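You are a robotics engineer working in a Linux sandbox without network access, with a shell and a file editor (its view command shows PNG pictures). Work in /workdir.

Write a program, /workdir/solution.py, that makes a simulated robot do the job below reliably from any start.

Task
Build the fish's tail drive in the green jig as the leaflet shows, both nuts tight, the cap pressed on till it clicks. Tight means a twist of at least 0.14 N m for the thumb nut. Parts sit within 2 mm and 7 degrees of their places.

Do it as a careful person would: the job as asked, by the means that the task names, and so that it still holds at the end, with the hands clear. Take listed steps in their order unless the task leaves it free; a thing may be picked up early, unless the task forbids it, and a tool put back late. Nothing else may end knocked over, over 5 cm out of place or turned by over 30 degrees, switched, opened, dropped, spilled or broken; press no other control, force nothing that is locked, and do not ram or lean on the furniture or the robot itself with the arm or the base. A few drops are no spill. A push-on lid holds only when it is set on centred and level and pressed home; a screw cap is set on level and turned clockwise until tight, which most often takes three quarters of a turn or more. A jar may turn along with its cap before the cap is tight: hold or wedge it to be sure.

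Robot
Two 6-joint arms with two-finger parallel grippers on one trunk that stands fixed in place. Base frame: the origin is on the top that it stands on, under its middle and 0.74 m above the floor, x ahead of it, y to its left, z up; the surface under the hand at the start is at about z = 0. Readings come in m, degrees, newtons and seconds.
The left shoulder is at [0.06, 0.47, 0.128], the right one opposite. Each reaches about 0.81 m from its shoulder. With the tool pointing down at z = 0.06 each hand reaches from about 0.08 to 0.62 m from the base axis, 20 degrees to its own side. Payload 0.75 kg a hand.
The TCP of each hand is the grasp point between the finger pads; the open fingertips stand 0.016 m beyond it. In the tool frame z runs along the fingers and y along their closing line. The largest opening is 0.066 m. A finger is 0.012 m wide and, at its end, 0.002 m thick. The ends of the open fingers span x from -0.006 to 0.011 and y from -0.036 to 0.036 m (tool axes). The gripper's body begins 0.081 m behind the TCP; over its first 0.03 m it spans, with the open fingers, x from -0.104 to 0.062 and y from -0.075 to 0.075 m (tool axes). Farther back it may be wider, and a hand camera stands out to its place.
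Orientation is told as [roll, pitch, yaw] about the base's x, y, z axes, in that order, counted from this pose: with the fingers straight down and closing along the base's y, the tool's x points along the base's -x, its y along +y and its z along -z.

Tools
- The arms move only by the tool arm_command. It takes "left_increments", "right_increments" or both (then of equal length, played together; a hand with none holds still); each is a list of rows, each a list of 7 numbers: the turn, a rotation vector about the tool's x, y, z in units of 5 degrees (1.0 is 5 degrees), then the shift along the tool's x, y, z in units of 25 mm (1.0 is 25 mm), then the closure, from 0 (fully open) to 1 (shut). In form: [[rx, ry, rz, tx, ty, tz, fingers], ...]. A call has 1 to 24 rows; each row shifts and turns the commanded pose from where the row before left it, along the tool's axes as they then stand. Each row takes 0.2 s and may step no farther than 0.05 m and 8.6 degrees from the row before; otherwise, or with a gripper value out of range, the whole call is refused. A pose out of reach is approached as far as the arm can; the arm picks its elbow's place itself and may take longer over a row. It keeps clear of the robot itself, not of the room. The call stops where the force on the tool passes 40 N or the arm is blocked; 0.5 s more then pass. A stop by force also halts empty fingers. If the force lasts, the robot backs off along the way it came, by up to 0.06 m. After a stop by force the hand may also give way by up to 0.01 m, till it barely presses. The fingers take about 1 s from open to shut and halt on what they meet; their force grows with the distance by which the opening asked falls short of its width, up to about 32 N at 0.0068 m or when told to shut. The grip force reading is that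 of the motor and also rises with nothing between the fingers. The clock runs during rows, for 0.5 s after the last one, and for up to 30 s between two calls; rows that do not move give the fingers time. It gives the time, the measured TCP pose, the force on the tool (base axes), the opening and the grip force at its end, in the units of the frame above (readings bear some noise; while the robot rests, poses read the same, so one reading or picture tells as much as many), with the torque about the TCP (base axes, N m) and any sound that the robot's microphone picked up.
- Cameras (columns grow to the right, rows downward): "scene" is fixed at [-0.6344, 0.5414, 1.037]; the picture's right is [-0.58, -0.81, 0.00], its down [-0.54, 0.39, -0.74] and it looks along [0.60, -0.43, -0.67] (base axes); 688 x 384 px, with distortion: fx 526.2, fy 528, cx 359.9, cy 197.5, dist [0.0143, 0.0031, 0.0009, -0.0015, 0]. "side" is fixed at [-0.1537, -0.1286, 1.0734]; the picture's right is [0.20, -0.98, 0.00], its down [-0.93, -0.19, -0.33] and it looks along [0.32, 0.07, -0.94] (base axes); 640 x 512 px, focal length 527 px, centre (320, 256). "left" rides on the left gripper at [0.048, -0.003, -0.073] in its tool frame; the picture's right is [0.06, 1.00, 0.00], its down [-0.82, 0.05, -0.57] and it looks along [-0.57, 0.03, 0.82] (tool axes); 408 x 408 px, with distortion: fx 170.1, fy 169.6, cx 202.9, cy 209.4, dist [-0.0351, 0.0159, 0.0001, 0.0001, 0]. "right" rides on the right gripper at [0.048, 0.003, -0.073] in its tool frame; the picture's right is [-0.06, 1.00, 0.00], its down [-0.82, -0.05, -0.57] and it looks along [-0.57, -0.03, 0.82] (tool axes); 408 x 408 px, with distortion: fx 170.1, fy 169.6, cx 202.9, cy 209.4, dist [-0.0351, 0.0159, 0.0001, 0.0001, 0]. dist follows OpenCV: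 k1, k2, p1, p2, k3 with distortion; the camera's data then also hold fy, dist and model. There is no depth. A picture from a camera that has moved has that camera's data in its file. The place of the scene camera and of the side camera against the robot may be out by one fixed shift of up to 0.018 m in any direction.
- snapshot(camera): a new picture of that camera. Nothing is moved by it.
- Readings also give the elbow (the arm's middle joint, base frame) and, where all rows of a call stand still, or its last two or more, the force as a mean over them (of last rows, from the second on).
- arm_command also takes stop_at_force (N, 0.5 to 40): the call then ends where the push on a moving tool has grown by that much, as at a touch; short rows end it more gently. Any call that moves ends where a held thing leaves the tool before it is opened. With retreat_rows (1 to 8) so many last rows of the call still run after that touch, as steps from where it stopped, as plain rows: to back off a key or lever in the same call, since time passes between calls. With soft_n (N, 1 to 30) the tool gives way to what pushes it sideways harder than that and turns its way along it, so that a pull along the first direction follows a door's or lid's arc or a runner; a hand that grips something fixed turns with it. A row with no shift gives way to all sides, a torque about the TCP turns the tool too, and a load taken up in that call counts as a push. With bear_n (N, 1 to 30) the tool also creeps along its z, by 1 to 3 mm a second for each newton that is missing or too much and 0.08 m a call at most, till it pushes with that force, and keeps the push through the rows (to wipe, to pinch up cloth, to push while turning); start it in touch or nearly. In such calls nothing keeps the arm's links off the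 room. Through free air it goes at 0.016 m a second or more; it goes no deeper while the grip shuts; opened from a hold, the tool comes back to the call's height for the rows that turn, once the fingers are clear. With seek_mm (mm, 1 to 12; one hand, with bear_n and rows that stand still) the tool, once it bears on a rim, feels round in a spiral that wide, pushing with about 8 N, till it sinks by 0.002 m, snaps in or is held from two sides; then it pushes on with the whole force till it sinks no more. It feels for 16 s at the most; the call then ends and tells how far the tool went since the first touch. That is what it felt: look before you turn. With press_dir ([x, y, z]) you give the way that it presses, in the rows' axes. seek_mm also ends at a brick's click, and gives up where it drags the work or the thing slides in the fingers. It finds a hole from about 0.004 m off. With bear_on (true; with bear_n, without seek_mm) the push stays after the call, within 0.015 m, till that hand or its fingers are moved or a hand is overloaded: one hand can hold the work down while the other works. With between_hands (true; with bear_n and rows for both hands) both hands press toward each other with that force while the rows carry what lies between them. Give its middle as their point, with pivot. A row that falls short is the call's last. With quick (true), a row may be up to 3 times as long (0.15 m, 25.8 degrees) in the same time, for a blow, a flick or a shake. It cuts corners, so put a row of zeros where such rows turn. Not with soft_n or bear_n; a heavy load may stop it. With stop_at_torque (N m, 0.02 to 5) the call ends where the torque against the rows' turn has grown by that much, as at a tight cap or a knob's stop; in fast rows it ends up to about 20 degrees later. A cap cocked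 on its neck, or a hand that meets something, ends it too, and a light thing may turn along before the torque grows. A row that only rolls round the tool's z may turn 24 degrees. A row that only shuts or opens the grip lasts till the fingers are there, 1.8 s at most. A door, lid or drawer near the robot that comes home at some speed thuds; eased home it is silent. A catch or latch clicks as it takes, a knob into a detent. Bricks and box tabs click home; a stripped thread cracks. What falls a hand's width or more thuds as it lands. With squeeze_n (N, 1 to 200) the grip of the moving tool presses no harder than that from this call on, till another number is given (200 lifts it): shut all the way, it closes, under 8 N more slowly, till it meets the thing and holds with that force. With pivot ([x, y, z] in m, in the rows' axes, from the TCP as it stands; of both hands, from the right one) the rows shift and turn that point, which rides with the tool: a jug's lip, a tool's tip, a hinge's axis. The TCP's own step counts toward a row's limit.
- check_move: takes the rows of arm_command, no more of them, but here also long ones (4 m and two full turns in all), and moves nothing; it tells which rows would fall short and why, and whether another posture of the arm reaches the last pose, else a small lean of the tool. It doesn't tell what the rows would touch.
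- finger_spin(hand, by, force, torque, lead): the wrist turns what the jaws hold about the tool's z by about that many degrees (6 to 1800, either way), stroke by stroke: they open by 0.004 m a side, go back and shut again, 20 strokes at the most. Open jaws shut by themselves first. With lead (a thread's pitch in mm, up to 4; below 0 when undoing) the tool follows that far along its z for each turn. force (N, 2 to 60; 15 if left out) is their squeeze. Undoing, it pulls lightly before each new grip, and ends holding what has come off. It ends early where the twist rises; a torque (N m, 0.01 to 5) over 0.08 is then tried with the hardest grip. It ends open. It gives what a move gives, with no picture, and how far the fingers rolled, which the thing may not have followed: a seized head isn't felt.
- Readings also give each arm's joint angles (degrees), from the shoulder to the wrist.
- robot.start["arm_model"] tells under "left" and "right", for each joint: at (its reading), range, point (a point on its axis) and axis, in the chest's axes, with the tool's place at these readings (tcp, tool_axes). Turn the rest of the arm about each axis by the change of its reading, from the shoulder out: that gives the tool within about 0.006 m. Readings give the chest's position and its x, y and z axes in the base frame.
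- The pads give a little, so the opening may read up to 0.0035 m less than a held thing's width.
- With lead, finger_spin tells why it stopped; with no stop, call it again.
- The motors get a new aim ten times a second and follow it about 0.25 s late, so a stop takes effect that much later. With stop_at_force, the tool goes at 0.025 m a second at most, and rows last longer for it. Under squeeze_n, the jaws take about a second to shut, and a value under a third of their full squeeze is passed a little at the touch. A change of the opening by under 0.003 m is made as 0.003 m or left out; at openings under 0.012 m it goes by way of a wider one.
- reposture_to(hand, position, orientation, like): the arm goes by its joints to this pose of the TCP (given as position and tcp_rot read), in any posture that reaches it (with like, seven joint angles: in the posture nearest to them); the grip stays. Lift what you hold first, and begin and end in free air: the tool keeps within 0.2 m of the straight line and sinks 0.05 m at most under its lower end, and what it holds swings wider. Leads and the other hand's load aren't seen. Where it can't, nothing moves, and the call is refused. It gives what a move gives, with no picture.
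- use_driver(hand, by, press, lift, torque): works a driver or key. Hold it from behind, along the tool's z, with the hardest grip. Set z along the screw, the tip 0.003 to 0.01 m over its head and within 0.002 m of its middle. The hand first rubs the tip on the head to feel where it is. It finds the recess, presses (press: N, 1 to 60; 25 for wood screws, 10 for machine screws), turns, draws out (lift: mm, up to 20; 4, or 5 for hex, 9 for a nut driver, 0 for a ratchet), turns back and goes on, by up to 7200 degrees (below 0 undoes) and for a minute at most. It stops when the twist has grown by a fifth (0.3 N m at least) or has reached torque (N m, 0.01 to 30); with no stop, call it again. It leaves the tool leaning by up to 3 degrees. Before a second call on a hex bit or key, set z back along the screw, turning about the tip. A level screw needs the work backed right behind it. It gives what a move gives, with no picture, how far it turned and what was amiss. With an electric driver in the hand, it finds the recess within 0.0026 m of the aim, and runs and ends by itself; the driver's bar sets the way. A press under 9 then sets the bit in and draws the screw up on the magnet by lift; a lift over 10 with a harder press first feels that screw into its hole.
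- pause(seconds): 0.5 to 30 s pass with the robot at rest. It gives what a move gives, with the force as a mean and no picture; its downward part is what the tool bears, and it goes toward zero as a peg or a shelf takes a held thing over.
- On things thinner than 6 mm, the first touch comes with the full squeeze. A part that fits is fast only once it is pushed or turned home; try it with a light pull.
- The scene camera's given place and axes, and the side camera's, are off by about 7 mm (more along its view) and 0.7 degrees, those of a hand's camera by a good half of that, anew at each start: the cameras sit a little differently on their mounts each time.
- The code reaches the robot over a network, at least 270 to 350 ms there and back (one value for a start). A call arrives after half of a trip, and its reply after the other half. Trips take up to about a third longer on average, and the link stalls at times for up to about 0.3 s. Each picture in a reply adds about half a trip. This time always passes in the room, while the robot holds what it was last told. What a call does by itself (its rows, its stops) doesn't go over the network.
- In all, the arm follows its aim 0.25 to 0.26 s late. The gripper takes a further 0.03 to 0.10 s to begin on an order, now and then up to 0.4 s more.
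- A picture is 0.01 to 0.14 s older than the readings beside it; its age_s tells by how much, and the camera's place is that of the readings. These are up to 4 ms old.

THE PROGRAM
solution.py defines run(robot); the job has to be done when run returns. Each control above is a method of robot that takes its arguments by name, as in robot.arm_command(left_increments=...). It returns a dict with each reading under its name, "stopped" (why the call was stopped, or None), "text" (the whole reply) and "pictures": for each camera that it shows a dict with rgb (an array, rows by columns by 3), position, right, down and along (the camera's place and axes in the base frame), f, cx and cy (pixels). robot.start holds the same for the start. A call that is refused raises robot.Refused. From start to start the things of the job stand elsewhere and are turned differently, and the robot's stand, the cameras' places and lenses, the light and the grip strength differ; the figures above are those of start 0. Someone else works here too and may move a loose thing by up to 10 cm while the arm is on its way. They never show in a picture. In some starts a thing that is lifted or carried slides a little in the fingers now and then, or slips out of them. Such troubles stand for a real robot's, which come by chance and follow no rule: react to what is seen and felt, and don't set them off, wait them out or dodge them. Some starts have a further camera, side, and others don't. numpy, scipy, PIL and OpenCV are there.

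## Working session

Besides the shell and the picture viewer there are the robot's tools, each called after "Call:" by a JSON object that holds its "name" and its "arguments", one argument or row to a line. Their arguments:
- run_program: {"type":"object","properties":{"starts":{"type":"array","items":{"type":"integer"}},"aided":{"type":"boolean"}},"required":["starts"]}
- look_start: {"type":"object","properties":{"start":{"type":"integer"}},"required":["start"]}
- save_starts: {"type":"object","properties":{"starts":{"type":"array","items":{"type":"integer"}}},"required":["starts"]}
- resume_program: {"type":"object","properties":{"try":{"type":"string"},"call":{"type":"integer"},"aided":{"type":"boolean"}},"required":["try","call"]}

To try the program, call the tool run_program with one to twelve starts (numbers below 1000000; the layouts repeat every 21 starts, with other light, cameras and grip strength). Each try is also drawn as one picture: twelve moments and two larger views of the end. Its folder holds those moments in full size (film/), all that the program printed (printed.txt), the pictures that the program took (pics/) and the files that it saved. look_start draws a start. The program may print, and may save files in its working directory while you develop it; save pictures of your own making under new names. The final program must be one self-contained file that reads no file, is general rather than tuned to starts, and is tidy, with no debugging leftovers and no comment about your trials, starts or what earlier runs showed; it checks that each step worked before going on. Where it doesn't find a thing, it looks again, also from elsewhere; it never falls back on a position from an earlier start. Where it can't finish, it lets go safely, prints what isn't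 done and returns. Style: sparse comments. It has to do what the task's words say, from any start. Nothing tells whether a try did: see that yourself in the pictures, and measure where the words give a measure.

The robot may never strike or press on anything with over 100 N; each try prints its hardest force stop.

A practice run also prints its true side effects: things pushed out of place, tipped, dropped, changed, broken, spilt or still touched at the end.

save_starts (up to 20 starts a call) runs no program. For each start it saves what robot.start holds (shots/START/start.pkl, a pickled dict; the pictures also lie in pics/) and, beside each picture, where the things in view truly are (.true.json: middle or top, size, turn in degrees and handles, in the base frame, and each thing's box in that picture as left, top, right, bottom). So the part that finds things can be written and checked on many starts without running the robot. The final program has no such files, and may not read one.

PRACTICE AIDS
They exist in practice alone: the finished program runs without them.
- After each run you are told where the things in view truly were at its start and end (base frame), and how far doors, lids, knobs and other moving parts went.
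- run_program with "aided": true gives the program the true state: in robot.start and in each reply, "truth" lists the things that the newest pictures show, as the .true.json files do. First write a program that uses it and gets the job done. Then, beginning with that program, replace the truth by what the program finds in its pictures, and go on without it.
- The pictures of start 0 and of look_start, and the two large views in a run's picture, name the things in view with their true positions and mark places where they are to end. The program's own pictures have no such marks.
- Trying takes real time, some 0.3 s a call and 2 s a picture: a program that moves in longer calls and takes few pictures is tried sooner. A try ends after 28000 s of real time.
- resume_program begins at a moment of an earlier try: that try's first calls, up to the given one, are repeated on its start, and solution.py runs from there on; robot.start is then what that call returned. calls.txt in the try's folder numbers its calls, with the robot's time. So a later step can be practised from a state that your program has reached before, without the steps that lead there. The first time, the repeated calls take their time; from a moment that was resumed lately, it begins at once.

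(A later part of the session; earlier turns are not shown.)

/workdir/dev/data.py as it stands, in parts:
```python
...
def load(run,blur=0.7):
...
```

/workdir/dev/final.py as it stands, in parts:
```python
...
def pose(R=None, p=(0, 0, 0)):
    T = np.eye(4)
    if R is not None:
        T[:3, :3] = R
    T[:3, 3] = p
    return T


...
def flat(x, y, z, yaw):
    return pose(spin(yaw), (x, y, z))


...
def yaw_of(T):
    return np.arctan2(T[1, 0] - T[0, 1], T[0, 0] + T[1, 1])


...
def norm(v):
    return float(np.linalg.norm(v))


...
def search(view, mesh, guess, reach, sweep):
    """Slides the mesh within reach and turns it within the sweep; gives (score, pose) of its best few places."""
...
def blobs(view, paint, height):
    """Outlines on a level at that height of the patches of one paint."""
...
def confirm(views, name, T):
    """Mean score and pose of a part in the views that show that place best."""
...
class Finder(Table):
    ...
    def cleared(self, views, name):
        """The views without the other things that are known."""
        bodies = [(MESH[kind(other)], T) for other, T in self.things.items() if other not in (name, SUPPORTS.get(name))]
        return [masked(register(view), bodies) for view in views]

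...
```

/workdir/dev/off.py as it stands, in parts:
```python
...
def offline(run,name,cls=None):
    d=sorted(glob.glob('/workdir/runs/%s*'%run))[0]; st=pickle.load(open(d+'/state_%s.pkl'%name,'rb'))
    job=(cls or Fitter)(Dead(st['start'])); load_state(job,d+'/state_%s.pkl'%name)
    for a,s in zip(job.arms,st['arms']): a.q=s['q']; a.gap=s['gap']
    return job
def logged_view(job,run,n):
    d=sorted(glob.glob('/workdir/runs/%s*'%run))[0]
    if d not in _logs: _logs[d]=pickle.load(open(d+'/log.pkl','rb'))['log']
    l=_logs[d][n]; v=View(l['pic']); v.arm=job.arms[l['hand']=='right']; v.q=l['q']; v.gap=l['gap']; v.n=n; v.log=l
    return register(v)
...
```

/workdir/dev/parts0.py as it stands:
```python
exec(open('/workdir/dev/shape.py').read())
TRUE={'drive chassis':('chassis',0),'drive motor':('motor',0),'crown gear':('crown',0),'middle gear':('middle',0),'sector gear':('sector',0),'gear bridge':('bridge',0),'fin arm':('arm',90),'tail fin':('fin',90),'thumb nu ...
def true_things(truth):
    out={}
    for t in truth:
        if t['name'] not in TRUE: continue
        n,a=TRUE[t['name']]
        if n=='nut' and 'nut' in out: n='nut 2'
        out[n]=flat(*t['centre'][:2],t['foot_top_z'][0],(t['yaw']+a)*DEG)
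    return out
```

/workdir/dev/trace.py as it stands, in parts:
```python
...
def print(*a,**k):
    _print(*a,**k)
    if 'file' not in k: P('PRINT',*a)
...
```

```bash
cd /workdir; cat dev/trace.py; cat dev/harness.py dev/off.py dev/stat.py dev/lib.py
```

```text
# tracing wrappers for the build layer
exec(open('/workdir/dev/harness.py').read())
import functools,traceback,resource
TR=open('trace.txt','w')
def P(*a): print('[%d]'%CALLS[0],*a,file=TR,flush=True)
def truth_of(job,name,near):
    c=[t for t in (job.rig.robot.truth or []) if TRUE.get(t['name'],[0])[0]==kind(name)]
    if not c: return ''
    t=min(c,key=lambda t:norm(np.array(t['centre'][:2])-near[:2,3]))
    return 'TRUTH %s yaw %.0f tilt %.0f z %s'%(np.array(t['centre'][:2])*1e3,t['yaw']+TRUE[t['name']][1],t['tilt'],np.array(t['foot_top_z'])*1e3)
def pz(T): return '%s yaw %.1f tilt %.1f'%((T[:3,3]*1e3).round(1),yaw_of(T)/DEG,tilt_of(T)/DEG)
def r1(v): return np.round(v,1)
def hook(cls,name,after=None,before=None):
    f=getattr(cls,name)
    def g(self,*a,**k):
        b=before(self,*a,**k) if before else None
        r=f(self,*a,**k)
        if after: after(self,r,b,*a,**k)
        return r
    setattr(cls,name,g)
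def _loose(job,s,b,arm,name,reach):
    if s: draw(s); P(' loose',name,'pic',s.view.n,'share %.2f'%s.share(),'moved',r1(untwist(inv(b)@job.things[name])*U),pz(job.things[name]),truth_of(job,name,b))
    else: P(' loose',name,'NOT SEEN pic',len(LOG)-1,truth_of(job,name,b))
hook(Picker,'sight_loose',_loose,lambda job,arm,name,reach:job.things[name])
hook(Planner,'plan',lambda job,r,b,name:sys._getframe(2).f_code.co_name=='approach' and P('plan',name,'cost %.1f'%r[0],r[1] and r[1].hand,r[1] and 'yaw %.0f lean %.0f width %.0f'%(heading(r[2])/DEG,(np.pi-tilt_of(r[2]))/DEG,r[3]*1e3)))
def _pick(job,arm,b,name):
    s=HELD[0]; draw(s); P(' held',name,'pic',s.view.n,'share %.2f'%s.share(),'change',r1(s.x[7:14]*np.r_[U,1e3]),'gap %.1f'%(arm.gap*1e3),truth_of(job,name,arm.tool)); HELD[0]=None
hook(Picker,'pick',_pick)
HELD=[None]
def _slid(job,r,b,s):
    if len(s.bodies)==1: HELD[0]=s
    if r is not None: P('   SLID',s.view.n,r1(untwist(shift(-PAD,0,.004-TIP)@r@inv(s.placed(0))@shift(PAD,0,TIP-.004))*U))
hook(Picker,'slid',_slid)
def _works(job,r,b,view,bodies,name):
    arm=view.arm; s,seat=r
    if not bodies[0].held: return
    draw(s); P(' works',name,'pic',s.view.n,'shares',np.array([s.share(k) for k in range(len(s.bodies))]),'tool',r1(s.x[:6]*U),'first',r1(s.x[7:14]*np.r_[U,1e3]),'off',r1(untwist(inv(seat)@arm.tool@s.placed(0))*U))
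hook(Builder,'sight_works',_works)
def _seated(job,r,b,view,name):
    s,off=r; draw(s); P(' seated',name,'pic',view.n,'shares',np.array([s.share(k) for k in range(len(s.bodies))]),'tool',r1(s.x[:6]*U),'col %.2f'%s.coloured(),'off',r1(untwist(off)*U),truth_of(job,name,job.seat(name)))
hook(Builder,'sight_seated',_seated)
LAST=[None]
def _offset(job,r,b,arm,seat):
    if LAST[0]!=CALLS[0]: P('   offset',r1(np.array(r)*1e3),'xy',r1(((arm.tool@arm.load[1])[:2,3]-seat[:2,3])*1e3),'F',arm.force)
    LAST[0]=CALLS[0]
hook(Builder,'offset',_offset)
hook(Builder,'wiggle',None,lambda job,*a:P('   WIGGLE'))
hook(Builder,'offer',lambda job,r,b,*a:r is None and P('   NOT ENTERED'),lambda job,arm,yaw,nudge,seek:P('  OFFER',nudge[:2]*1e3))
hook(Builder,'lower',lambda job,r,b,*a:r or P('   NOT LOWERED'))
hook(Builder,'ease_down',None,lambda job,*a:P('  EASE DOWN'))
hook(Picker,'put_down',None,lambda job,*a:P('  PUT BACK'))
hook(Planner,'berth',lambda job,r,b,arm:P('  BERTH',pz(r),'cpu %.0f'%(time.process_time()-b)),lambda job,arm:time.process_time())
hook(Picker,'make_room',lambda job,r,b,spot,cost:b is not None and norm(b-job.things['fin'])>1e-4 and P(' ROOM',pz(b),'->',pz(job.things['fin'])),lambda job,spot,cost:job.things.get('fin'))
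hook(Picker,'shut',lambda job,r,b,arm,name,grip,width:arm.load or P('  SHUT FAILED gap %.1f'%(r*1e3)))
hook(Arm,'reaches',lambda arm,r,b,goal:r or P('  NO REACH'))
hook(Arm,'feel',lambda arm,r,b,**k:P('   SEEK went',r1((arm.tool-b)[:3,3]*1e3),'F',arm.force),lambda arm,**k:arm.tool)
hook(Arm,'sync',lambda arm,r,b:sys._getframe(2).f_code.co_name=='feel' and P('   sync moved',r1((arm.tool-b[0])[:3,3]*1e3),'F before',b[1]),lambda arm:(arm.tool,arm.force))
hook(Arm,'roll',lambda arm,r,b,angle,step,**k:P('   roll %.0f ->%.1f twist %.2f'%(angle/DEG,arm.q[5]*arm.chain.clockwise/DEG,arm.twist),'' if r else arm.rig.reply['stopped'][:60]) if angle>13*DEG or abs(arm.twist)>.075 else None)
hook(Builder,'inspect',lambda job,r,b,arm,name,rise=0:P(' CHECK',name,r,truth_of(job,name,job.seat(name))))
hook(Picker,'hunt',lambda job,r,b,arm,name:P(' HUNTED',name,pz(job.things[name]),truth_of(job,name,job.things[name])),lambda job,arm,name:P(' HUNT',name))
def _note(tag):
    def f(job,name=''): NOTE[0]=tag+' '+name; P('====',NOTE[0],'t=%.0f'%job.rig.robot.time,'cpu %.0f'%time.process_time(),'mem %.0f'%(resource.getrusage(0).ru_maxrss/1e3))
    return f
hook(Builder,'install',lambda job,r,b,name:save_state(job,name.replace(' ','')),_note('install'))
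hook(Fitter,'tighten',lambda job,r,b,name:save_state(job,'tight'+name[-1]),_note('tighten'))
hook(Fitter,'press_cap',lambda job,r,b:save_state(job,'pressed'),_note('press'))
hook(Finder,'take_stock',lambda job,r,b:(save_state(job,'stock'),P('missing',[n for n in LOOSE if n not in job.things])))
_call=Rig.call; KNOWN={}
def call(self,control,**k):
    r=_call(self,control,**k)
    if r.get('heard') or r['stopped']: P('   !!',r.get('heard') or '',(r['stopped'] or '')[:200])
    held=[kind(a.load[0]) for a in self.arms if a.load]
    for t in r.get('truth') or []:
        n=TRUE.get(t['name'],[t['name']])[0]; c=np.array(t['centre']); old=KNOWN.setdefault(n,[])
        if n in held: KNOWN[n]=[]; continue
        if len(old)>=1+(n=='nut') and min(norm(c-o) for o in old)>.0035:
            k=int(np.argmin([norm(c-o) for o in old])); P('   ?? MOVED',n,old[k]*1e3,c*1e3,'tilt',t['tilt']); old[k]=c
        elif all(norm(c-o)>.0035 for o in old): old.append(c)
    return r
Rig.call=call
_print=print
def print(*a,**k):
    _print(*a,**k)
    if 'file' not in k: P('PRINT',*a)
def guarded(job,f):
    try: f()
    except BaseException as e:
        P('END',traceback.format_exc()); _print('FAILED at',NOTE[0],repr(e)[:200])
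    else: P('END ok'); _print('finished')
    finally: dump(job)
    job.leave()
# dev logging around the real code
exec(open('/workdir/dev/lib.py').read()); exec(open('/workdir/dev/parts0.py').read())
U=np.r_[[1e3]*3,[1/DEG]*3]
LOG=[]; NOTE=['']; CALLS=[0]
class Spy:
    def __init__(s,robot): s.r=robot; s.start=robot.start; s.Refused=robot.Refused; s.truth=robot.start.get('truth'); s.time=robot.start['time']
    def __getattr__(s,name):
        f=getattr(s.r,name)
        def call(**kw):
            CALLS[0]+=1
            r=f(**kw)
            if name=='snapshot': s.picture=r['pictures'][kw['camera']]; s.truth=r.get('truth') or s.truth
            s.time=r.get('time',s.time)
            return r
        return call
_look=look
def look(arm):
    v=_look(arm); r=arm.rig.robot; v.n=len(LOG)
    LOG.append(dict(pic=r.picture,hand=arm.hand,q=arm.q,gap=arm.gap,truth=r.truth,note=NOTE[0],call=CALLS[0],load=arm.load)); return v
def draw(s,name=None,k=2):
    v=s.view; a=overlay(v,list(zip(s.meshes,s.poses(s.x))),(0,0,408,408),k,0.7,'%d %s'%(v.n,NOTE[0]),0.45)
    cv2.imwrite(name or 'ov_%03d.jpg'%v.n,a)
def dump(job):
    pickle.dump(dict(log=LOG,moves=MOVES,start=job.rig.robot.start,arms={a.hand:dict(errors=a.errors,mount=a.mount,blur=a.blur,table=a.table) for a in job.arms},things=job.things),open('log.pkl','wb'))
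def save_state(job,name):
    c=job.calibration
    st=dict(arms=[{k:v for k,v in vars(a).items() if k!='rig'} for a in job.arms],
            job={k:v for k,v in vars(job).items() if k not in('rig','arms','views','calibration') and not callable(v)},
            cal={**{k:v for k,v in vars(c).items() if k not in('arms','records')},'records':{k:(v[0].hand,*v[1:]) for k,v in c.records.items()}})
    for a in st['arms']: a['chain']=vars(a['chain'])
    st['start']=job.rig.robot.start; st['call']=CALLS[0]
    pickle.dump(st,open('state_%s.pkl'%name,'wb')); globals().get('P',print)('STATE',name,'call',CALLS[0],'t=%.0f'%job.rig.robot.time)
def load_state(job,path):
    st=pickle.load(open(path,'rb'))
    for a,d in zip(job.arms,st['arms']):
        d=dict(d); vars(a.chain).update(d.pop('chain')); vars(a).update(d); a.take(job.rig.robot.start)
    vars(job).update(st['job']); job.area=job.area or Delaunay([T[:2,3] for T in job.things.values()]); c=job.calibration=Calibration(job.arms,st['cal']['first']); vars(c).update(st['cal'])
    c.records={k:(job.arms[v[0]=='right'],*v[1:]) for k,v in c.records.items()}
def resume(robot,run,name,cls=None):
    import os
    d=sorted(glob.glob('/workdir/runs/%s*'%run))[0]; spy=Spy.__new__(Spy); spy.r=robot; spy.Refused=robot.Refused; spy.time=0
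    st=pickle.load(open(d+'/state_%s.pkl'%name,'rb'))
    spy.start=dict(st.get('start') or pickle.load(open(d+'/log.pkl','rb'))['start']); spy.truth=spy.start.get('truth')
    CALLS[0]=st.get('call',55)
    r=spy.pause(seconds=.5); spy.start.update({k:v for k,v in r.items() if k not in('pictures','truth','arm_model')})
    job=(cls or Table)(spy); load_state(job,d+'/state_%s.pkl'%name); return job
MOVES=[]
_send=Arm.send
def send(self,aims,**kw):
    q0=self.q
    try: _send(self,aims,**kw)
    finally: MOVES.append(dict(hand=self.hand,aims=np.array(aims),q0=q0,q=self.q,force=self.force,note=NOTE[0],call=CALLS[0],torque=self.rig.reply.get(self.hand+'_moment')))
Arm.send=send
# offline job from a saved state
exec(open('/workdir/dev/harness.py').read())
class Dead:
    Refused=KeyError
    def __init__(s,start): s.start=start
    def check_move(s,**k): return {'text':''}
def offline(run,name,cls=None):
    d=sorted(glob.glob('/workdir/runs/%s*'%run))[0]; st=pickle.load(open(d+'/state_%s.pkl'%name,'rb'))
    job=(cls or Fitter)(Dead(st['start'])); load_state(job,d+'/state_%s.pkl'%name)
    for a,s in zip(job.arms,st['arms']): a.q=s['q']; a.gap=s['gap']
    return job
def logged_view(job,run,n):
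    d=sorted(glob.glob('/workdir/runs/%s*'%run))[0]
    if d not in _logs: _logs[d]=pickle.load(open(d+'/log.pkl','rb'))['log']
    l=_logs[d][n]; v=View(l['pic']); v.arm=job.arms[l['hand']=='right']; v.q=l['q']; v.gap=l['gap']; v.n=n; v.log=l
    return register(v)
_logs={}
import sys,glob,re,collections
rows=collections.defaultdict(list)
for pat in sys.argv[1:]:
  for d in sorted(glob.glob('/workdir/runs/%s*'%pat)):
    try: L=open(d+'/trace.txt').read().split('\n')
    except: continue
    cur=None; s=''
    def flush():
        if cur: rows[cur].append(s)
    for l in L:
        m=re.search(r'==== (\w+) ?(.*?) t=',l)
        if m: flush(); cur=m.group(2) if m.group(1)=='install' else None; s=''
        for k,c in (('OFFER','o'),('SEEK','S'),('WIGGLE','w'),('NOT ENTERED','x'),('NOT LOWERED','X'),('EASE','E'),('PUT BACK','P'),('HUNT ','H'),('SLID','~'),('PRINT','!'),('MOVED','?')):
            if k in l and not (c=='?' and s.endswith('?')): s+=c
    flush()
for k,v in rows.items(): print(k.ljust(8),' '.join(v))
import glob,pickle,sys,time,inspect
sys.path.insert(0,'/workdir/dev')
from sheet import *
for _f in sorted(glob.glob('/workdir/src/*.py')): exec(compile(open(_f).read(),_f,'exec'))
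np.set_printoptions(precision=2,suppress=True,linewidth=200)
def snaps(run): return [l for l in pickle.load(open(sorted(glob.glob('/workdir/runs/%s*/log.pkl'%run))[0],'rb'))['log'] if l['tag']=='snap']
def truth_pose(l,name,near=None):
    c=[t for t in l['truth'] if t['name']==name]
    if near is not None: c.sort(key=lambda t:norm(np.array(t['centre'][:2])-near))
    t=c[0]; return flat(t['centre'][0],t['centre'][1],t['foot_top_z'][0],t['yaw']*DEG)
def overlay(view,bodies,window,k=4,gam=0.6,lab=None,alpha=0.6):
    x0,y0,w,h=window
    a=crop(view.rgb.clip(0,255),x0,y0,w,h,k,gam,lab)
    quads=np.concatenate([apply(T,m.faces) for m,T in bodies])
    idx,_=raster(view,quads,window,k)
    labs=np.r_[0,np.concatenate([1+1000*i+np.argmax(m.shading>0.999,1) for i,(m,T) in enumerate(bodies)])][idx]
    e=np.zeros(idx.shape,bool); e[:,:-1]|=labs[:,:-1]!=labs[:,1:]; e[:-1]|=labs[:-1]!=labs[1:]
    a[e]=(a[e]*(1-alpha)+alpha*np.array([0,255,255])).astype('uint8')
    return a
```

```bash
cd /workdir; grep -n "install sector" runs/065_start270/trace.txt | head -3; awk '/install sector/{f=1} f' runs/065_start270/trace.txt | cut -c1-230 | head -70; cat dev/ov.py; cat dev/mv.py
```

```text
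76:[212] ==== install sector t=495 cpu 69 mem 389
81:[223] ==== install sector t=524 cpu 70 mem 389
86:[232] ==== install sector t=540 cpu 71 mem 389
[212] ==== install sector t=495 cpu 69 mem 389
[212] plan sector cost 0.6 right yaw -135 lean 0 width 13
[218]  loose sector pic 52 share 0.23 moved [ 2.1  2.9 -0.5  0.   0.   7.4] [284.9 -12.7  -0.5] yaw 154.4 tilt 0.0 TRUTH [310. -12.] yaw 32 tilt 0 z [ 0. 34.]
[222]  loose sector NOT SEEN pic 53 TRUTH [310. -12.] yaw 32 tilt 0 z [ 0. 34.]
[222] PRINT the sector is not between the fingers; trying again
[223] ==== install sector t=524 cpu 70 mem 389
[223] plan sector cost 0.6 right yaw -135 lean 0 width 13
[227]  loose sector pic 54 share 0.36 moved [0.3 1.2 0.1 0.  0.  8.4] [284.1 -13.6  -0.5] yaw 162.9 tilt 0.0 TRUTH [310. -12.] yaw 32 tilt 0 z [ 0. 34.]
[231]  loose sector NOT SEEN pic 55 TRUTH [310. -12.] yaw 32 tilt 0 z [ 0. 34.]
[231] PRINT the sector is not between the fingers; trying again
[232] ==== install sector t=540 cpu 71 mem 389
[232] plan sector cost 0.6 right yaw -135 lean 0 width 13
[236]  loose sector pic 56 share 0.37 moved [-0.3  1.6 -0.4  0.   0.   7.6] [284.  -15.3  -0.8] yaw 170.4 tilt 0.0 TRUTH [310. -12.] yaw 32 tilt 0 z [ 0. 34.]
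[240]  loose sector NOT SEEN pic 57 TRUTH [310. -12.] yaw 32 tilt 0 z [ 0. 34.]
[240] PRINT the sector is not between the fingers; trying again
[241] ==== install sector t=555 cpu 72 mem 389
[241] plan sector cost 0.5 right yaw -165 lean 0 width 13
[245]  loose sector pic 58 share 0.29 moved [-0.2 -2.4  0.4  0.   0.  -9.7] [284.5 -12.9  -0.4] yaw 160.7 tilt 0.0 TRUTH [310. -12.] yaw 32 tilt 0 z [ 0. 34.]
[249]  loose sector pic 59 share 0.22 moved [0.7 1.  0.  0.  0.  4.6] [283.5 -13.6  -0.3] yaw 165.3 tilt 0.0 TRUTH [310. -12.] yaw 32 tilt 0 z [ 0. 34.]
[252]   SHUT FAILED gap 0.0
[252] PRINT the fingers did not close on the sector; trying again
[253] ==== install sector t=576 cpu 73 mem 389
[253] plan sector cost 0.6 right yaw 180 lean 0 width 13
[257]  loose sector pic 60 share 0.41 moved [-1.3 -1.9 -0.4  0.   0.  -8.2] [285.2 -12.1  -0.7] yaw 157.2 tilt 0.0 TRUTH [310. -12.] yaw 32 tilt 0 z [ 0. 34.]
[261]  loose sector pic 61 share 0.24 moved [1.4 0.5 0.5 0.  0.  2.7] [283.8 -12.   -0.2] yaw 159.9 tilt 0.0 TRUTH [310. -12.] yaw 32 tilt 0 z [ 0. 34.]
[264]   SHUT FAILED gap 0.0
[264] PRINT the fingers did not close on the sector; trying again
[265] ==== install sector t=596 cpu 74 mem 389
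[265] plan sector cost 0.6 right yaw -165 lean 0 width 13
[269]  loose sector pic 62 share 0.42 moved [-1.2  0.5 -0.4  0.   0.   0.4] [284.7 -12.9  -0.6] yaw 160.3 tilt 0.0 TRUTH [310. -12.] yaw 32 tilt 0 z [ 0. 34.]
[273]  loose sector NOT SEEN pic 63 TRUTH [310. -12.] yaw 32 tilt 0 z [ 0. 34.]
[273] PRINT the sector is not between the fingers; trying again
[274] ==== install sector t=612 cpu 75 mem 389
[274] plan sector cost 0.7 right yaw -120 lean 0 width 13
[278]  loose sector pic 64 share 0.25 moved [-2.3  3.7  0.3  0.   0.  11.8] [285.7 -17.1  -0.3] yaw 172.1 tilt 0.0 TRUTH [310. -12.] yaw 32 tilt 0 z [ 0. 34.]
[282]  loose sector NOT SEEN pic 65 TRUTH [310. -12.] yaw 32 tilt 0 z [ 0. 34.]
[282] PRINT the sector is not between the fingers; trying again
[283] ==== install sector t=630 cpu 78 mem 389
[283] plan sector cost 0.6 right yaw 165 lean 0 width 13
[287]  loose sector pic 66 share 0.25 moved [-15.8  -9.8   0.3   0.    0.   15.4] [302.7  -9.6   0. ] yaw -172.5 tilt 0.0 TRUTH [310. -12.] yaw 32 tilt 0 z [ 0. 34.]
[291]  loose sector pic 67 share 0.27 moved [-0.1  0.3  0.4  0.   0.  -3. ] [302.8  -9.9   0.4] yaw -175.4 tilt 0.0 TRUTH [310. -12.] yaw 32 tilt 0 z [ 0. 34.]
[295]    SLID 68 [-3.4 -0.   0.8 -0.  -2.  -2.1]
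[295]  held sector pic 68 share 0.36 change [-0.3  0.3  1.2 -0.8 -1.9  1.9 -4.5] gap 11.9 TRUTH [309. -13.] yaw 32 tilt 0 z [24. 58.]
[298]   OFFER [0. 0.]
[299]  works sector pic 69 shares [0.53 0.7  0.6 ] tool [ 0.4  0.3  0.6  0.5 -0.3  0. ] first [ 0.1 -0.  -0.1 -0.3 -0.5 -2.4  1.8] off [ 1.3 -0.9 19.7  0.3 -0.5 -2.1]
[300]    offset [ 1.6 13.8] xy [-1.4 -0.7] F [-1.8 -6.7 -1.2]
[302]    offset [ 0.7 12.2] xy [0.4 0.6] F [1.3 3.6 0.1]
[304]    offset [ 1.1 12.5] xy [ 1.1 -0.1] F [-0.9 -3.6 -1.3]
[305]    offset [ 1.1 10.7] xy [0.7 0.8] F [-1.5 -7.6  1.5]
[306]    !!  stopped in row 3 (right hand): it sank and bears again, or is held from two sides; the commanded pose is now the measured one
[307]    sync moved [-0.1  0.1 -0. ] F before [0.5 3.4 0.6]
[307]    SEEK went [-0.9 -2.1 -5.1] F [-0.3  0.2 -1.1]
[307]    offset [1.  5.7] xy [-0.1 -1. ] F [-0.3  0.2 -1.1]
[309]  works sector pic 70 shares [0.24 0.67 0.53] tool [ 0.4  0.4  0.5  0.9 -0.4  0. ] first [ 0.1 -0.1 -0.1 -0.3 -1.   0.2  1.4] off [-0.  -0.1  5.3  0.1 -0.4  0.2]
[309]    offset [0.  5.3] xy [-0.  0.] F [-0.6 -0.2  7.1]
[309]    WIGGLE
[311]  works sector pic 71 shares [0.35 0.67 0.54] tool [ 0.3  0.4  0.5  1.  -0.6  0. ] first [ 0.2 -0.3 -0.1 -0.7 -1.5  1.  -1.6] off [-0.6 -0.4  4.3 -0.5 -1.1  1. ]
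[311]    offset [0.7 4.3] xy [-0.3  0.7] F [0.2 3.8 9.2]
[317]  seated sector pic 72 shares [0.21 0.74 0.77] tool [-0.  -0.   0.4  0.1 -0.1  0. ] col 0.64 off [-0.1  0.   5.1 -0.2 -0.2  0.7] TRUTH [165. -35.] yaw 114 tilt 7 z [30. 69.]
[322]  seated sector pic 73 shares [0.31 0.76 0.78] tool [-0.8  0.4  0.5  0.2  0.2  0.1] col 0.64 off [-0.  -0.  -0.4  0.4 -1.2 -5.1] TRUTH [165. -35.] yaw 114 tilt 7 z [30. 69.]
[322]  CHECK sector None TRUTH [165. -35.] yaw 114 tilt 7 z [30. 69.]
[322]  HUNT sector
[355] PRINT the sector is nowhere to be seen; trying again
[355] ==== install sector t=796 cpu 89 mem 405
[358]  seated sector pic 89 shares [0.2  0.74 0.77] tool [ 0.1 -0.1  0.2  0.1 -0.1  0. ] col 0.63 off [-0.   0.   5.4 -0.2 -0.2  0.1] TRUTH [165. -35.] yaw 114 tilt 7 z [30. 69.]
[363]  seated sector pic 90 shares [0.32 0.76 0.78] tool [-0.5  0.5  0.6  0.2  0.3  0.1] col 0.64 off [-0.  -0.   0.1  0.5 -1.  -5.6] TRUTH [165. -35.] yaw 114 tilt 7 z [30. 69.]
[363]  CHECK sector None TRUTH [165. -35.] yaw 114 tilt 7 z [30. 69.]
[363]  HUNT sector
[396] PRINT the sector is nowhere to be seen; trying again
[396] ==== install sector t=895 cpu 93 mem 455
import sys,glob,cv2,numpy as np,pickle
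# ov.py run x0 y0 w h k n... : raw crop (top) and overlay (bottom)
RUN=sorted(glob.glob('/workdir/runs/%s*'%sys.argv[1]))[0]; x0,y0,w,h=map(int,sys.argv[2:6]); k=float(sys.argv[6]); ns=list(map(int,sys.argv[7:]))
exec(open('/workdir/dev/lib.py').read())
L=pickle.load(open(RUN+'/log.pkl','rb'))['log']; top=[];bot=[]
for n in ns:
    a=crop(View(L[n]['pic']).rgb.clip(0,255),x0,y0,w,h,k,0.6,n); top.append(a)
    o=cv2.imread(RUN+'/ov_%03d.jpg'%n)
    bot.append(np.zeros_like(a) if o is None else cv2.resize(o[2*y0:2*(y0+h),2*x0:2*(x0+w)],a.shape[1::-1],interpolation=cv2.INTER_CUBIC))
cv2.imwrite('/workdir/v/a.jpg',np.vstack([np.hstack(top),np.hstack(bot)]))
# python dev/mv.py run state from to
exec(open('/workdir/dev/off.py').read())
import sys
np.set_printoptions(precision=1,suppress=True,linewidth=200)
RUN,st,a,b=sys.argv[1:5]
job=offline(RUN,st); L=pickle.load(open('/workdir/runs/%s/log.pkl'%RUN,'rb'))
for m in L['moves']:
    if int(a)<=m['call']<=int(b):
        arm=job.arms[m['hand']=='right']
        T=arm.true(m['q']); A=arm.true(m['aims'][-1]-arm.lag(m['aims'][-1],0))
        print(m['call'],m['hand'][0],len(m['aims']),'tip',apply(T,[0,0,TIP])*1e3,'aim',apply(A,[0,0,TIP])*1e3,'q',m['q']/DEG,'dq',(m['aims'][-1]-m['q'])/DEG,'F',m['force'])
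```

```bash
cd /workdir; export OMP_NUM_THREADS=1 OPENBLAS_NUM_THREADS=1; python dev/ov.py 065_start270 120 130 170 170 2 52 53 66 68; grep -h "loose sector" runs/06[2-5]*/trace.txt | cut -c1-200 | grep -v "310. -12" | head -50
```

```text
[281]  loose sector pic 59 share 0.67 moved [ 0.1 -0.1  0.1  0.   0.  -1.1] [273.4 -21.9   0.1] yaw 48.4 tilt 0.0 TRUTH [275. -21.] yaw 50 tilt 0 z [ 0. 34.]
[285]  loose sector pic 60 share 0.71 moved [ 0.1 -0.  -0.3  0.   0.   0.7] [273.4 -21.9  -0.1] yaw 49.1 tilt 0.0 TRUTH [275. -21.] yaw 50 tilt 0 z [ 0. 34.]
[202]  loose sector pic 50 share 0.74 moved [ 0.3  0.5  0.2  0.   0.  -1.3] [ 112.9 -335.6    0.2] yaw 145.7 tilt 0.0 TRUTH [ 119. -336.] yaw 146 tilt 0 z [ 0. 34.]
[206]  loose sector pic 51 share 0.72 moved [0.1 0.2 0.1 0.  0.  0.1] [ 112.7 -335.6    0.4] yaw 145.8 tilt 0.0 TRUTH [ 119. -336.] yaw 146 tilt 0 z [ 0. 34.]
[208]  loose sector pic 52 share 0.73 moved [-0.2 -0.1 -0.2  0.   0.  -0.2] [ 112.9 -335.7    0.2] yaw 145.6 tilt 0.0 TRUTH [ 119. -336.] yaw 146 tilt 0 z [ 0. 34.]
[200]  loose sector NOT SEEN pic 49 TRUTH [259. -90.] yaw -17 tilt 0 z [ 0. 34.]
[209]  loose sector pic 52 share 0.75 moved [-0.1 -0.2  0.5  0.   0.  -0.9] [264.6 -90.4   0.5] yaw -17.4 tilt 0.0 TRUTH [259. -90.] yaw -17 tilt 0 z [ 0. 34.]
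[213]  loose sector pic 53 share 0.82 moved [-0.2  0.1  0.   0.   0.   0. ] [264.4 -90.3   0.5] yaw -17.4 tilt 0.0 TRUTH [259. -90.] yaw -17 tilt 0 z [ 0. 34.]
[197]  loose sector pic 49 share 0.85 moved [0.7 0.4 0.  0.  0.  0.5] [246.1   8.    0. ] yaw 89.0 tilt 0.0 TRUTH [250.   6.] yaw 89 tilt 0 z [ 0. 34.]
[201]  loose sector pic 50 share 0.77 moved [0.1 0.  0.1 0.  0.  0.2] [246.1   8.    0.1] yaw 89.2 tilt 0.0 TRUTH [250.   6.] yaw 89 tilt 0 z [ 0. 34.]
[228]  loose sector pic 54 share 0.68 moved [ 0.3  0.2  0.1  0.   0.  -0.2] [251.   47.9   0.1] yaw 56.8 tilt 0.0 TRUTH [249.  45.] yaw 57 tilt 0 z [ 0. 34.]
[232]  loose sector pic 55 share 0.66 moved [-0.3 -0.1  0.1  0.   0.  -0.2] [250.9  47.6   0.2] yaw 56.6 tilt 0.0 TRUTH [249.  45.] yaw 57 tilt 0 z [ 0. 34.]
[195]  loose sector pic 51 share 0.77 moved [-0.3  0.2  0.3  0.   0.  -1.3] [238.7  81.8   0.3] yaw -71.8 tilt 0.0 TRUTH [234.  87.] yaw -70 tilt 0 z [ 0. 34.]
[199]  loose sector pic 52 share 0.72 moved [-0.6  0.2  0.4  0.   0.  -0.1] [238.7  82.5   0.7] yaw -71.9 tilt 0.0 TRUTH [234.  87.] yaw -70 tilt 0 z [ 0. 34.]
[226]  loose sector pic 58 share 0.69 moved [ 0.1  0.7  0.1  0.   0.  -0.3] [ 255.6 -140.9    0.1] yaw 97.2 tilt 0.0 TRUTH [ 263. -140.] yaw 98 tilt 0 z [ 0. 34.]
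[230]  loose sector pic 59 share 0.60 moved [-0.4 -0.   0.3  0.   0.  -0.3] [ 255.7 -141.3    0.4] yaw 96.9 tilt 0.0 TRUTH [ 263. -140.] yaw 98 tilt 0 z [ 0. 34.]
[204]  loose sector pic 52 share 0.68 moved [ 0.4  1.1  0.2  0.   0.  -0.5] [ 73.7 315.2   0.2] yaw -68.0 tilt 0.0 TRUTH [ 69. 316.] yaw -67 tilt 0 z [ 0. 34.]
[208]  loose sector pic 53 share 0.62 moved [ 0.  -0.1 -0.   0.   0.   0.1] [ 73.6 315.1   0.2] yaw -68.0 tilt 0.0 TRUTH [ 69. 316.] yaw -67 tilt 0 z [ 0. 34.]
[201]  loose sector pic 55 share 0.67 moved [ 1.   0.3  0.1  0.   0.  -0.8] [345.2  43.7   0.1] yaw -20.3 tilt 0.0 TRUTH [338.  46.] yaw -20 tilt 0 z [ 0. 34.]
[205]  loose sector pic 56 share 0.68 moved [-0.   0.2  0.1  0.   0.  -0.1] [345.2  43.8   0.1] yaw -20.3 tilt 0.0 TRUTH [338.  46.] yaw -20 tilt 0 z [ 0. 34.]
[202]  loose sector pic 51 share 0.77 moved [-1.1 -0.1  0.2  0.   0.  -0.4] [141.5 112.6   0.2] yaw -108.4 tilt 0.0 TRUTH [148. 112.] yaw -108 tilt 0 z [ 0. 34.]
[206]  loose sector pic 52 share 0.73 moved [ 0.1  0.   0.3  0.   0.  -0.1] [141.5 112.5   0.6] yaw -108.5 tilt 0.0 TRUTH [148. 112.] yaw -108 tilt 0 z [ 0. 34.]
[197]  loose sector pic 46 share 0.74 moved [-0.8 -0.   0.1  0.   0.   0.6] [264.2 265.3   0.1] yaw -104.4 tilt 0.0 TRUTH [264. 268.] yaw -104 tilt 0 z [ 0. 34.]
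[201]  loose sector pic 47 share 0.67 moved [-0.2  0.  -0.   0.   0.  -0.2] [264.3 265.5   0. ] yaw -104.6 tilt 0.0 TRUTH [264. 268.] yaw -104 tilt 0 z [ 0. 34.]
[216]  loose sector pic 55 share 0.73 moved [-0.4  0.5  0.2  0.   0.  -0.2] [250.4 -99.5   0.2] yaw 13.3 tilt 0.0 TRUTH [246. -99.] yaw 14 tilt 0 z [ 0. 34.]
[220]  loose sector pic 56 share 0.80 moved [-0.4 -0.6 -0.1  0.   0.   0.7] [ 250.2 -100.1    0.2] yaw 14.0 tilt 0.0 TRUTH [246. -99.] yaw 14 tilt 0 z [ 0. 34.]
[175]  loose sector pic 44 share 0.63 moved [-0.4  0.3  0.5  0.   0.  -0.3] [ 155.  -318.3    0.5] yaw 31.2 tilt 0.0 TRUTH [ 152. -319.] yaw 32 tilt 0 z [ 0. 34.]
[179]  loose sector pic 45 share 0.69 moved [-0.3 -0.1 -0.3  0.   0.   0. ] [ 154.8 -318.6    0.2] yaw 31.2 tilt 0.0 TRUTH [ 152. -319.] yaw 32 tilt 0 z [ 0. 34.]
[181]  loose sector pic 46 share 0.71 moved [-0.1  0.1  0.1  0.   0.   0.1] [ 154.7 -318.5    0.3] yaw 31.3 tilt 0.0 TRUTH [ 152. -319.] yaw 32 tilt 0 z [ 0. 34.]
[272]  loose sector pic 52 share 0.78 moved [ 1.2 -0.9  0.5  0.   0.  -1.3] [343.8 289.4   0.5] yaw -142.3 tilt 0.0 TRUTH [343. 296.] yaw -140 tilt 0 z [ 0. 34.]
[276]  loose sector pic 53 share 0.81 moved [ 0.1 -0.3  0.2  0.   0.   0.1] [343.5 289.5   0.7] yaw -142.3 tilt 0.0 TRUTH [343. 296.] yaw -140 tilt 0 z [ 0. 34.][ WARN:0@0.458] global loadsave.cpp:275 findDecoder imread_('/workdir/runs/065_start270/ov_053.jpg'): can't open/read file: check file path/integrity
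```

View /workdir/v/a.jpg

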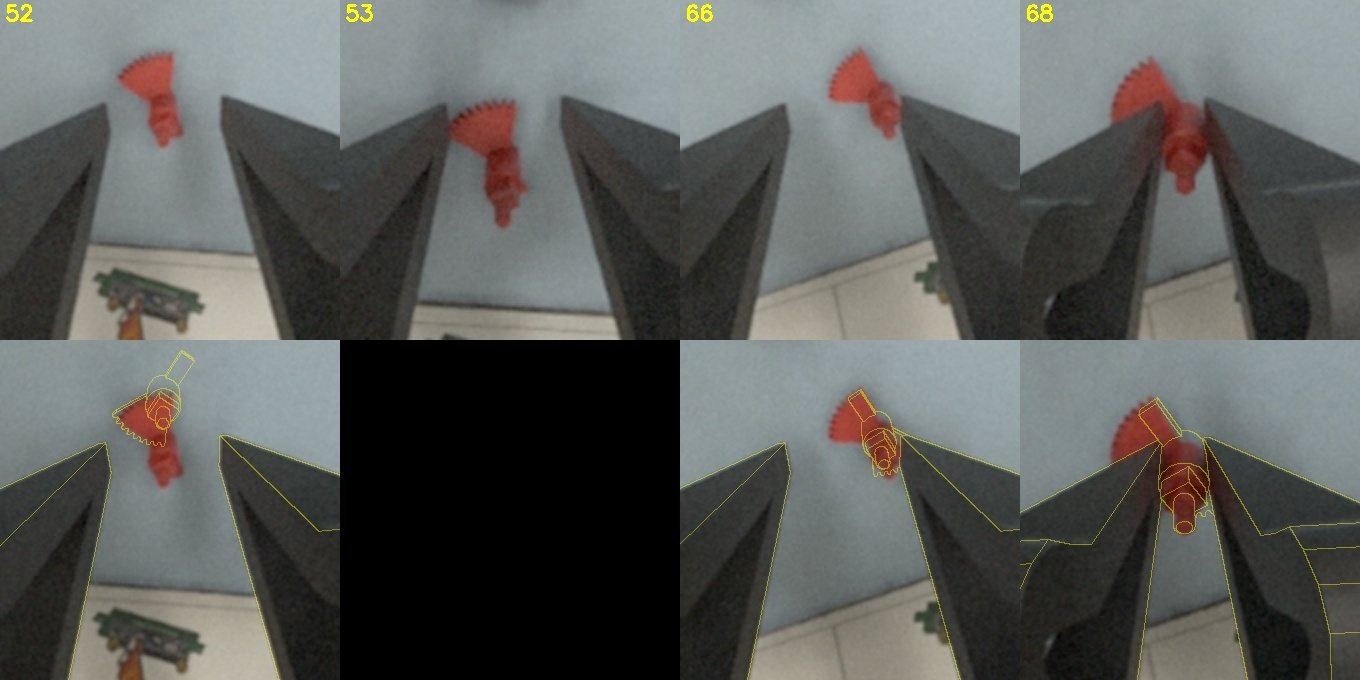

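```bash
cd /workdir; export OMP_NUM_THREADS=1 OPENBLAS_NUM_THREADS=1; cp -r src dev/src_065; cat > /tmp/t1.py <<'E'
exec(open('/workdir/dev/off.py').read())
from scipy.spatial import ConvexHull
for name,com in dict(sector=(-3.5,0,8.5),crown=(0,0,4.2),middle=(0,0,3.7),arm=(0,0,4.6),fin=(0,0,42),nut=(0,0,8.6),cap=(0,0,6.6),chassis=(0,0,6)).items():
    P=MESH[name].points; H=ConvexHull(P); c=np.array(com)*MM; out=[]
    eq=H.equations; 
    for e in eq[np.unique(eq.round(3),axis=0,return_index=True)[1]]:
        n=e[:3]; d=-(n@c+e[3]); p=c+n*d
        if (eq[:,:3]@p+eq[:,3]).max()<1e-5:
            out.append((round(np.arccos(-n[2])/DEG),round(np.arctan2(n[1],n[0])/DEG),round(d*1e3,1)))
    print(name,sorted(out)[:14] if name in('sector','arm','fin','chassis') else sorted({(o[0],round(o[2])) for o in out}))
RUN='065_start270'
job=offline(RUN,'stock'); L=pickle.load(open('/workdir/runs/%s/log.pkl'%RUN,'rb'))['log']
views=[logged_view(job,RUN,n) for n in range(len(L)) if L[n]['note']=='']
print(len(views))
for n in ('sector','motor','cap','nut 1','nut 2'): job.things.pop(n)
vs=job.cleared(views,'sector'); mesh=MESH['sector']
for v in vs:
    for spots,area in blobs(v,'red',8*MM):
        s=spots.mean(0)
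        if norm(s-[.31,-.012])<.04 and area>130e-6:
            r=search(v,mesh,flat(*s,0,0),.008+.048/3,2*np.pi)
            print(v.n,'%.2f'%norm(np.r_[s,0]-v.pose[:3,3]),[('%.2f'%sc,(T[:2,3]*1e3).round(),round(yaw_of(T)/DEG),'conf %.2f'%confirm(vs,'sector',T)[0]) for sc,T in r])
E
python /tmp/t1.py
```

```text
sector [(0, -180, np.float64(8.5)), (94, -75, np.float64(7.8)), (94, 75, np.float64(7.8)), (116, 0, np.float64(16.1)), (125, -180, np.float64(13.2)), (125, -175, np.float64(13.2)), (125, -174, np.float64(13.2)), (125, -168, np.float64(13.2)), (125, -135, np.float64(13.8)), (125, 135, np.float64(13.8)), (125, 168, np.float64(13.2)), (125, 174, np.float64(13.2)), (125, 175, np.float64(13.2))]
crown [(0, 4), (126, 11), (127, 11), (180, 12)]
middle [(0, 4), (90, 16), (134, 12), (135, 12), (180, 11)]
arm [(0, -180, np.float64(4.6)), (90, -180, np.float64(45.0)), (90, -90, np.float64(8.2)), (90, 0, np.float64(45.0)), (90, 90, np.float64(8.2)), (114, -180, np.float64(42.8)), (114, 0, np.float64(42.8)), (180, 0, np.float64(17.9))]
fin [(0, 180, np.float64(42.0)), (92, -90, np.float64(5.5)), (92, 90, np.float64(5.5)), (180, -180, np.float64(120.6))]
nut [(0, 9), (64, 11), (66, 11), (90, 10), (180, 7)]
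cap [(0, 7), (90, 7), (180, 6)]
chassis [(0, -180, np.float64(6.0)), (90, -90, np.float64(26.0)), (90, 90, np.float64(26.0)), (98, -180, np.float64(79.0)), (98, 0, np.float64(79.0)), (124, -90, np.float64(25.0)), (124, 90, np.float64(25.0)), (180, 0, np.float64(40.9))]
22
0 0.53 [('0.65', array([309., -10.]), 34, 'conf 0.82'), ('0.58', array([309., -15.]), 2, 'conf 0.68')]
1 0.44 [('0.82', array([307.,  -9.]), 36, 'conf 0.83'), ('0.64', array([305., -12.]), -118, 'conf 0.42')]
2 0.43 [('0.77', array([308., -10.]), 30, 'conf 0.83'), ('0.61', array([305., -13.]), -123, 'conf 0.42')]
4 0.35 [('0.83', array([307.,  -9.]), 34, 'conf 0.82'), ('0.54', array([305., -13.]), -118, 'conf 0.42')]
5 0.33 [('0.86', array([307., -10.]), 33, 'conf 0.82'), ('0.52', array([304., -14.]), -123, 'conf 0.42')]
6 0.55 [('0.64', array([308., -10.]), 34, 'conf 0.82'), ('0.59', array([306.,  -7.]), 72, 'conf 0.61')]
7 0.45 [('0.84', array([307., -12.]), 33, 'conf 0.83'), ('0.60', array([310., -23.]), -16, 'conf 0.55')]
8 0.44 [('0.73', array([307., -10.]), 37, 'conf 0.82'), ('0.55', array([294., -14.]), 172, 'conf 0.58')]
10 0.36 [('0.75', array([308., -10.]), 25, 'conf 0.83'), ('0.66', array([300., -12.]), 180, 'conf 0.58')]
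11 0.33 [('0.88', array([308.,  -9.]), 32, 'conf 0.83'), ('0.66', array([295., -14.]), -171, 'conf 0.58')]
14 0.26 [('0.84', array([309., -11.]), 32, 'conf 0.83'), ('0.59', array([307., -10.]), 180, 'conf 0.58')]
15 0.25 [('0.81', array([309., -10.]), 33, 'conf 0.83'), ('0.61', array([306., -11.]), -177, 'conf 0.58')]
16 0.27 [('0.86', array([309., -10.]), 28, 'conf 0.83'), ('0.53', array([287., -13.]), 153, 'conf 0.48')]
18 0.26 [('0.82', array([308.,  -9.]), 31, 'conf 0.82'), ('0.59', array([306., -10.]), -178, 'conf 0.58')]
19 0.26 [('0.86', array([307., -10.]), 33, 'conf 0.83'), ('0.56', array([305., -10.]), -177, 'conf 0.58')]
21 0.25 [('0.56', array([286., -13.]), 150, 'conf 0.48'), ('0.48', array([299., -25.]), -32, 'conf 0.30')]
```

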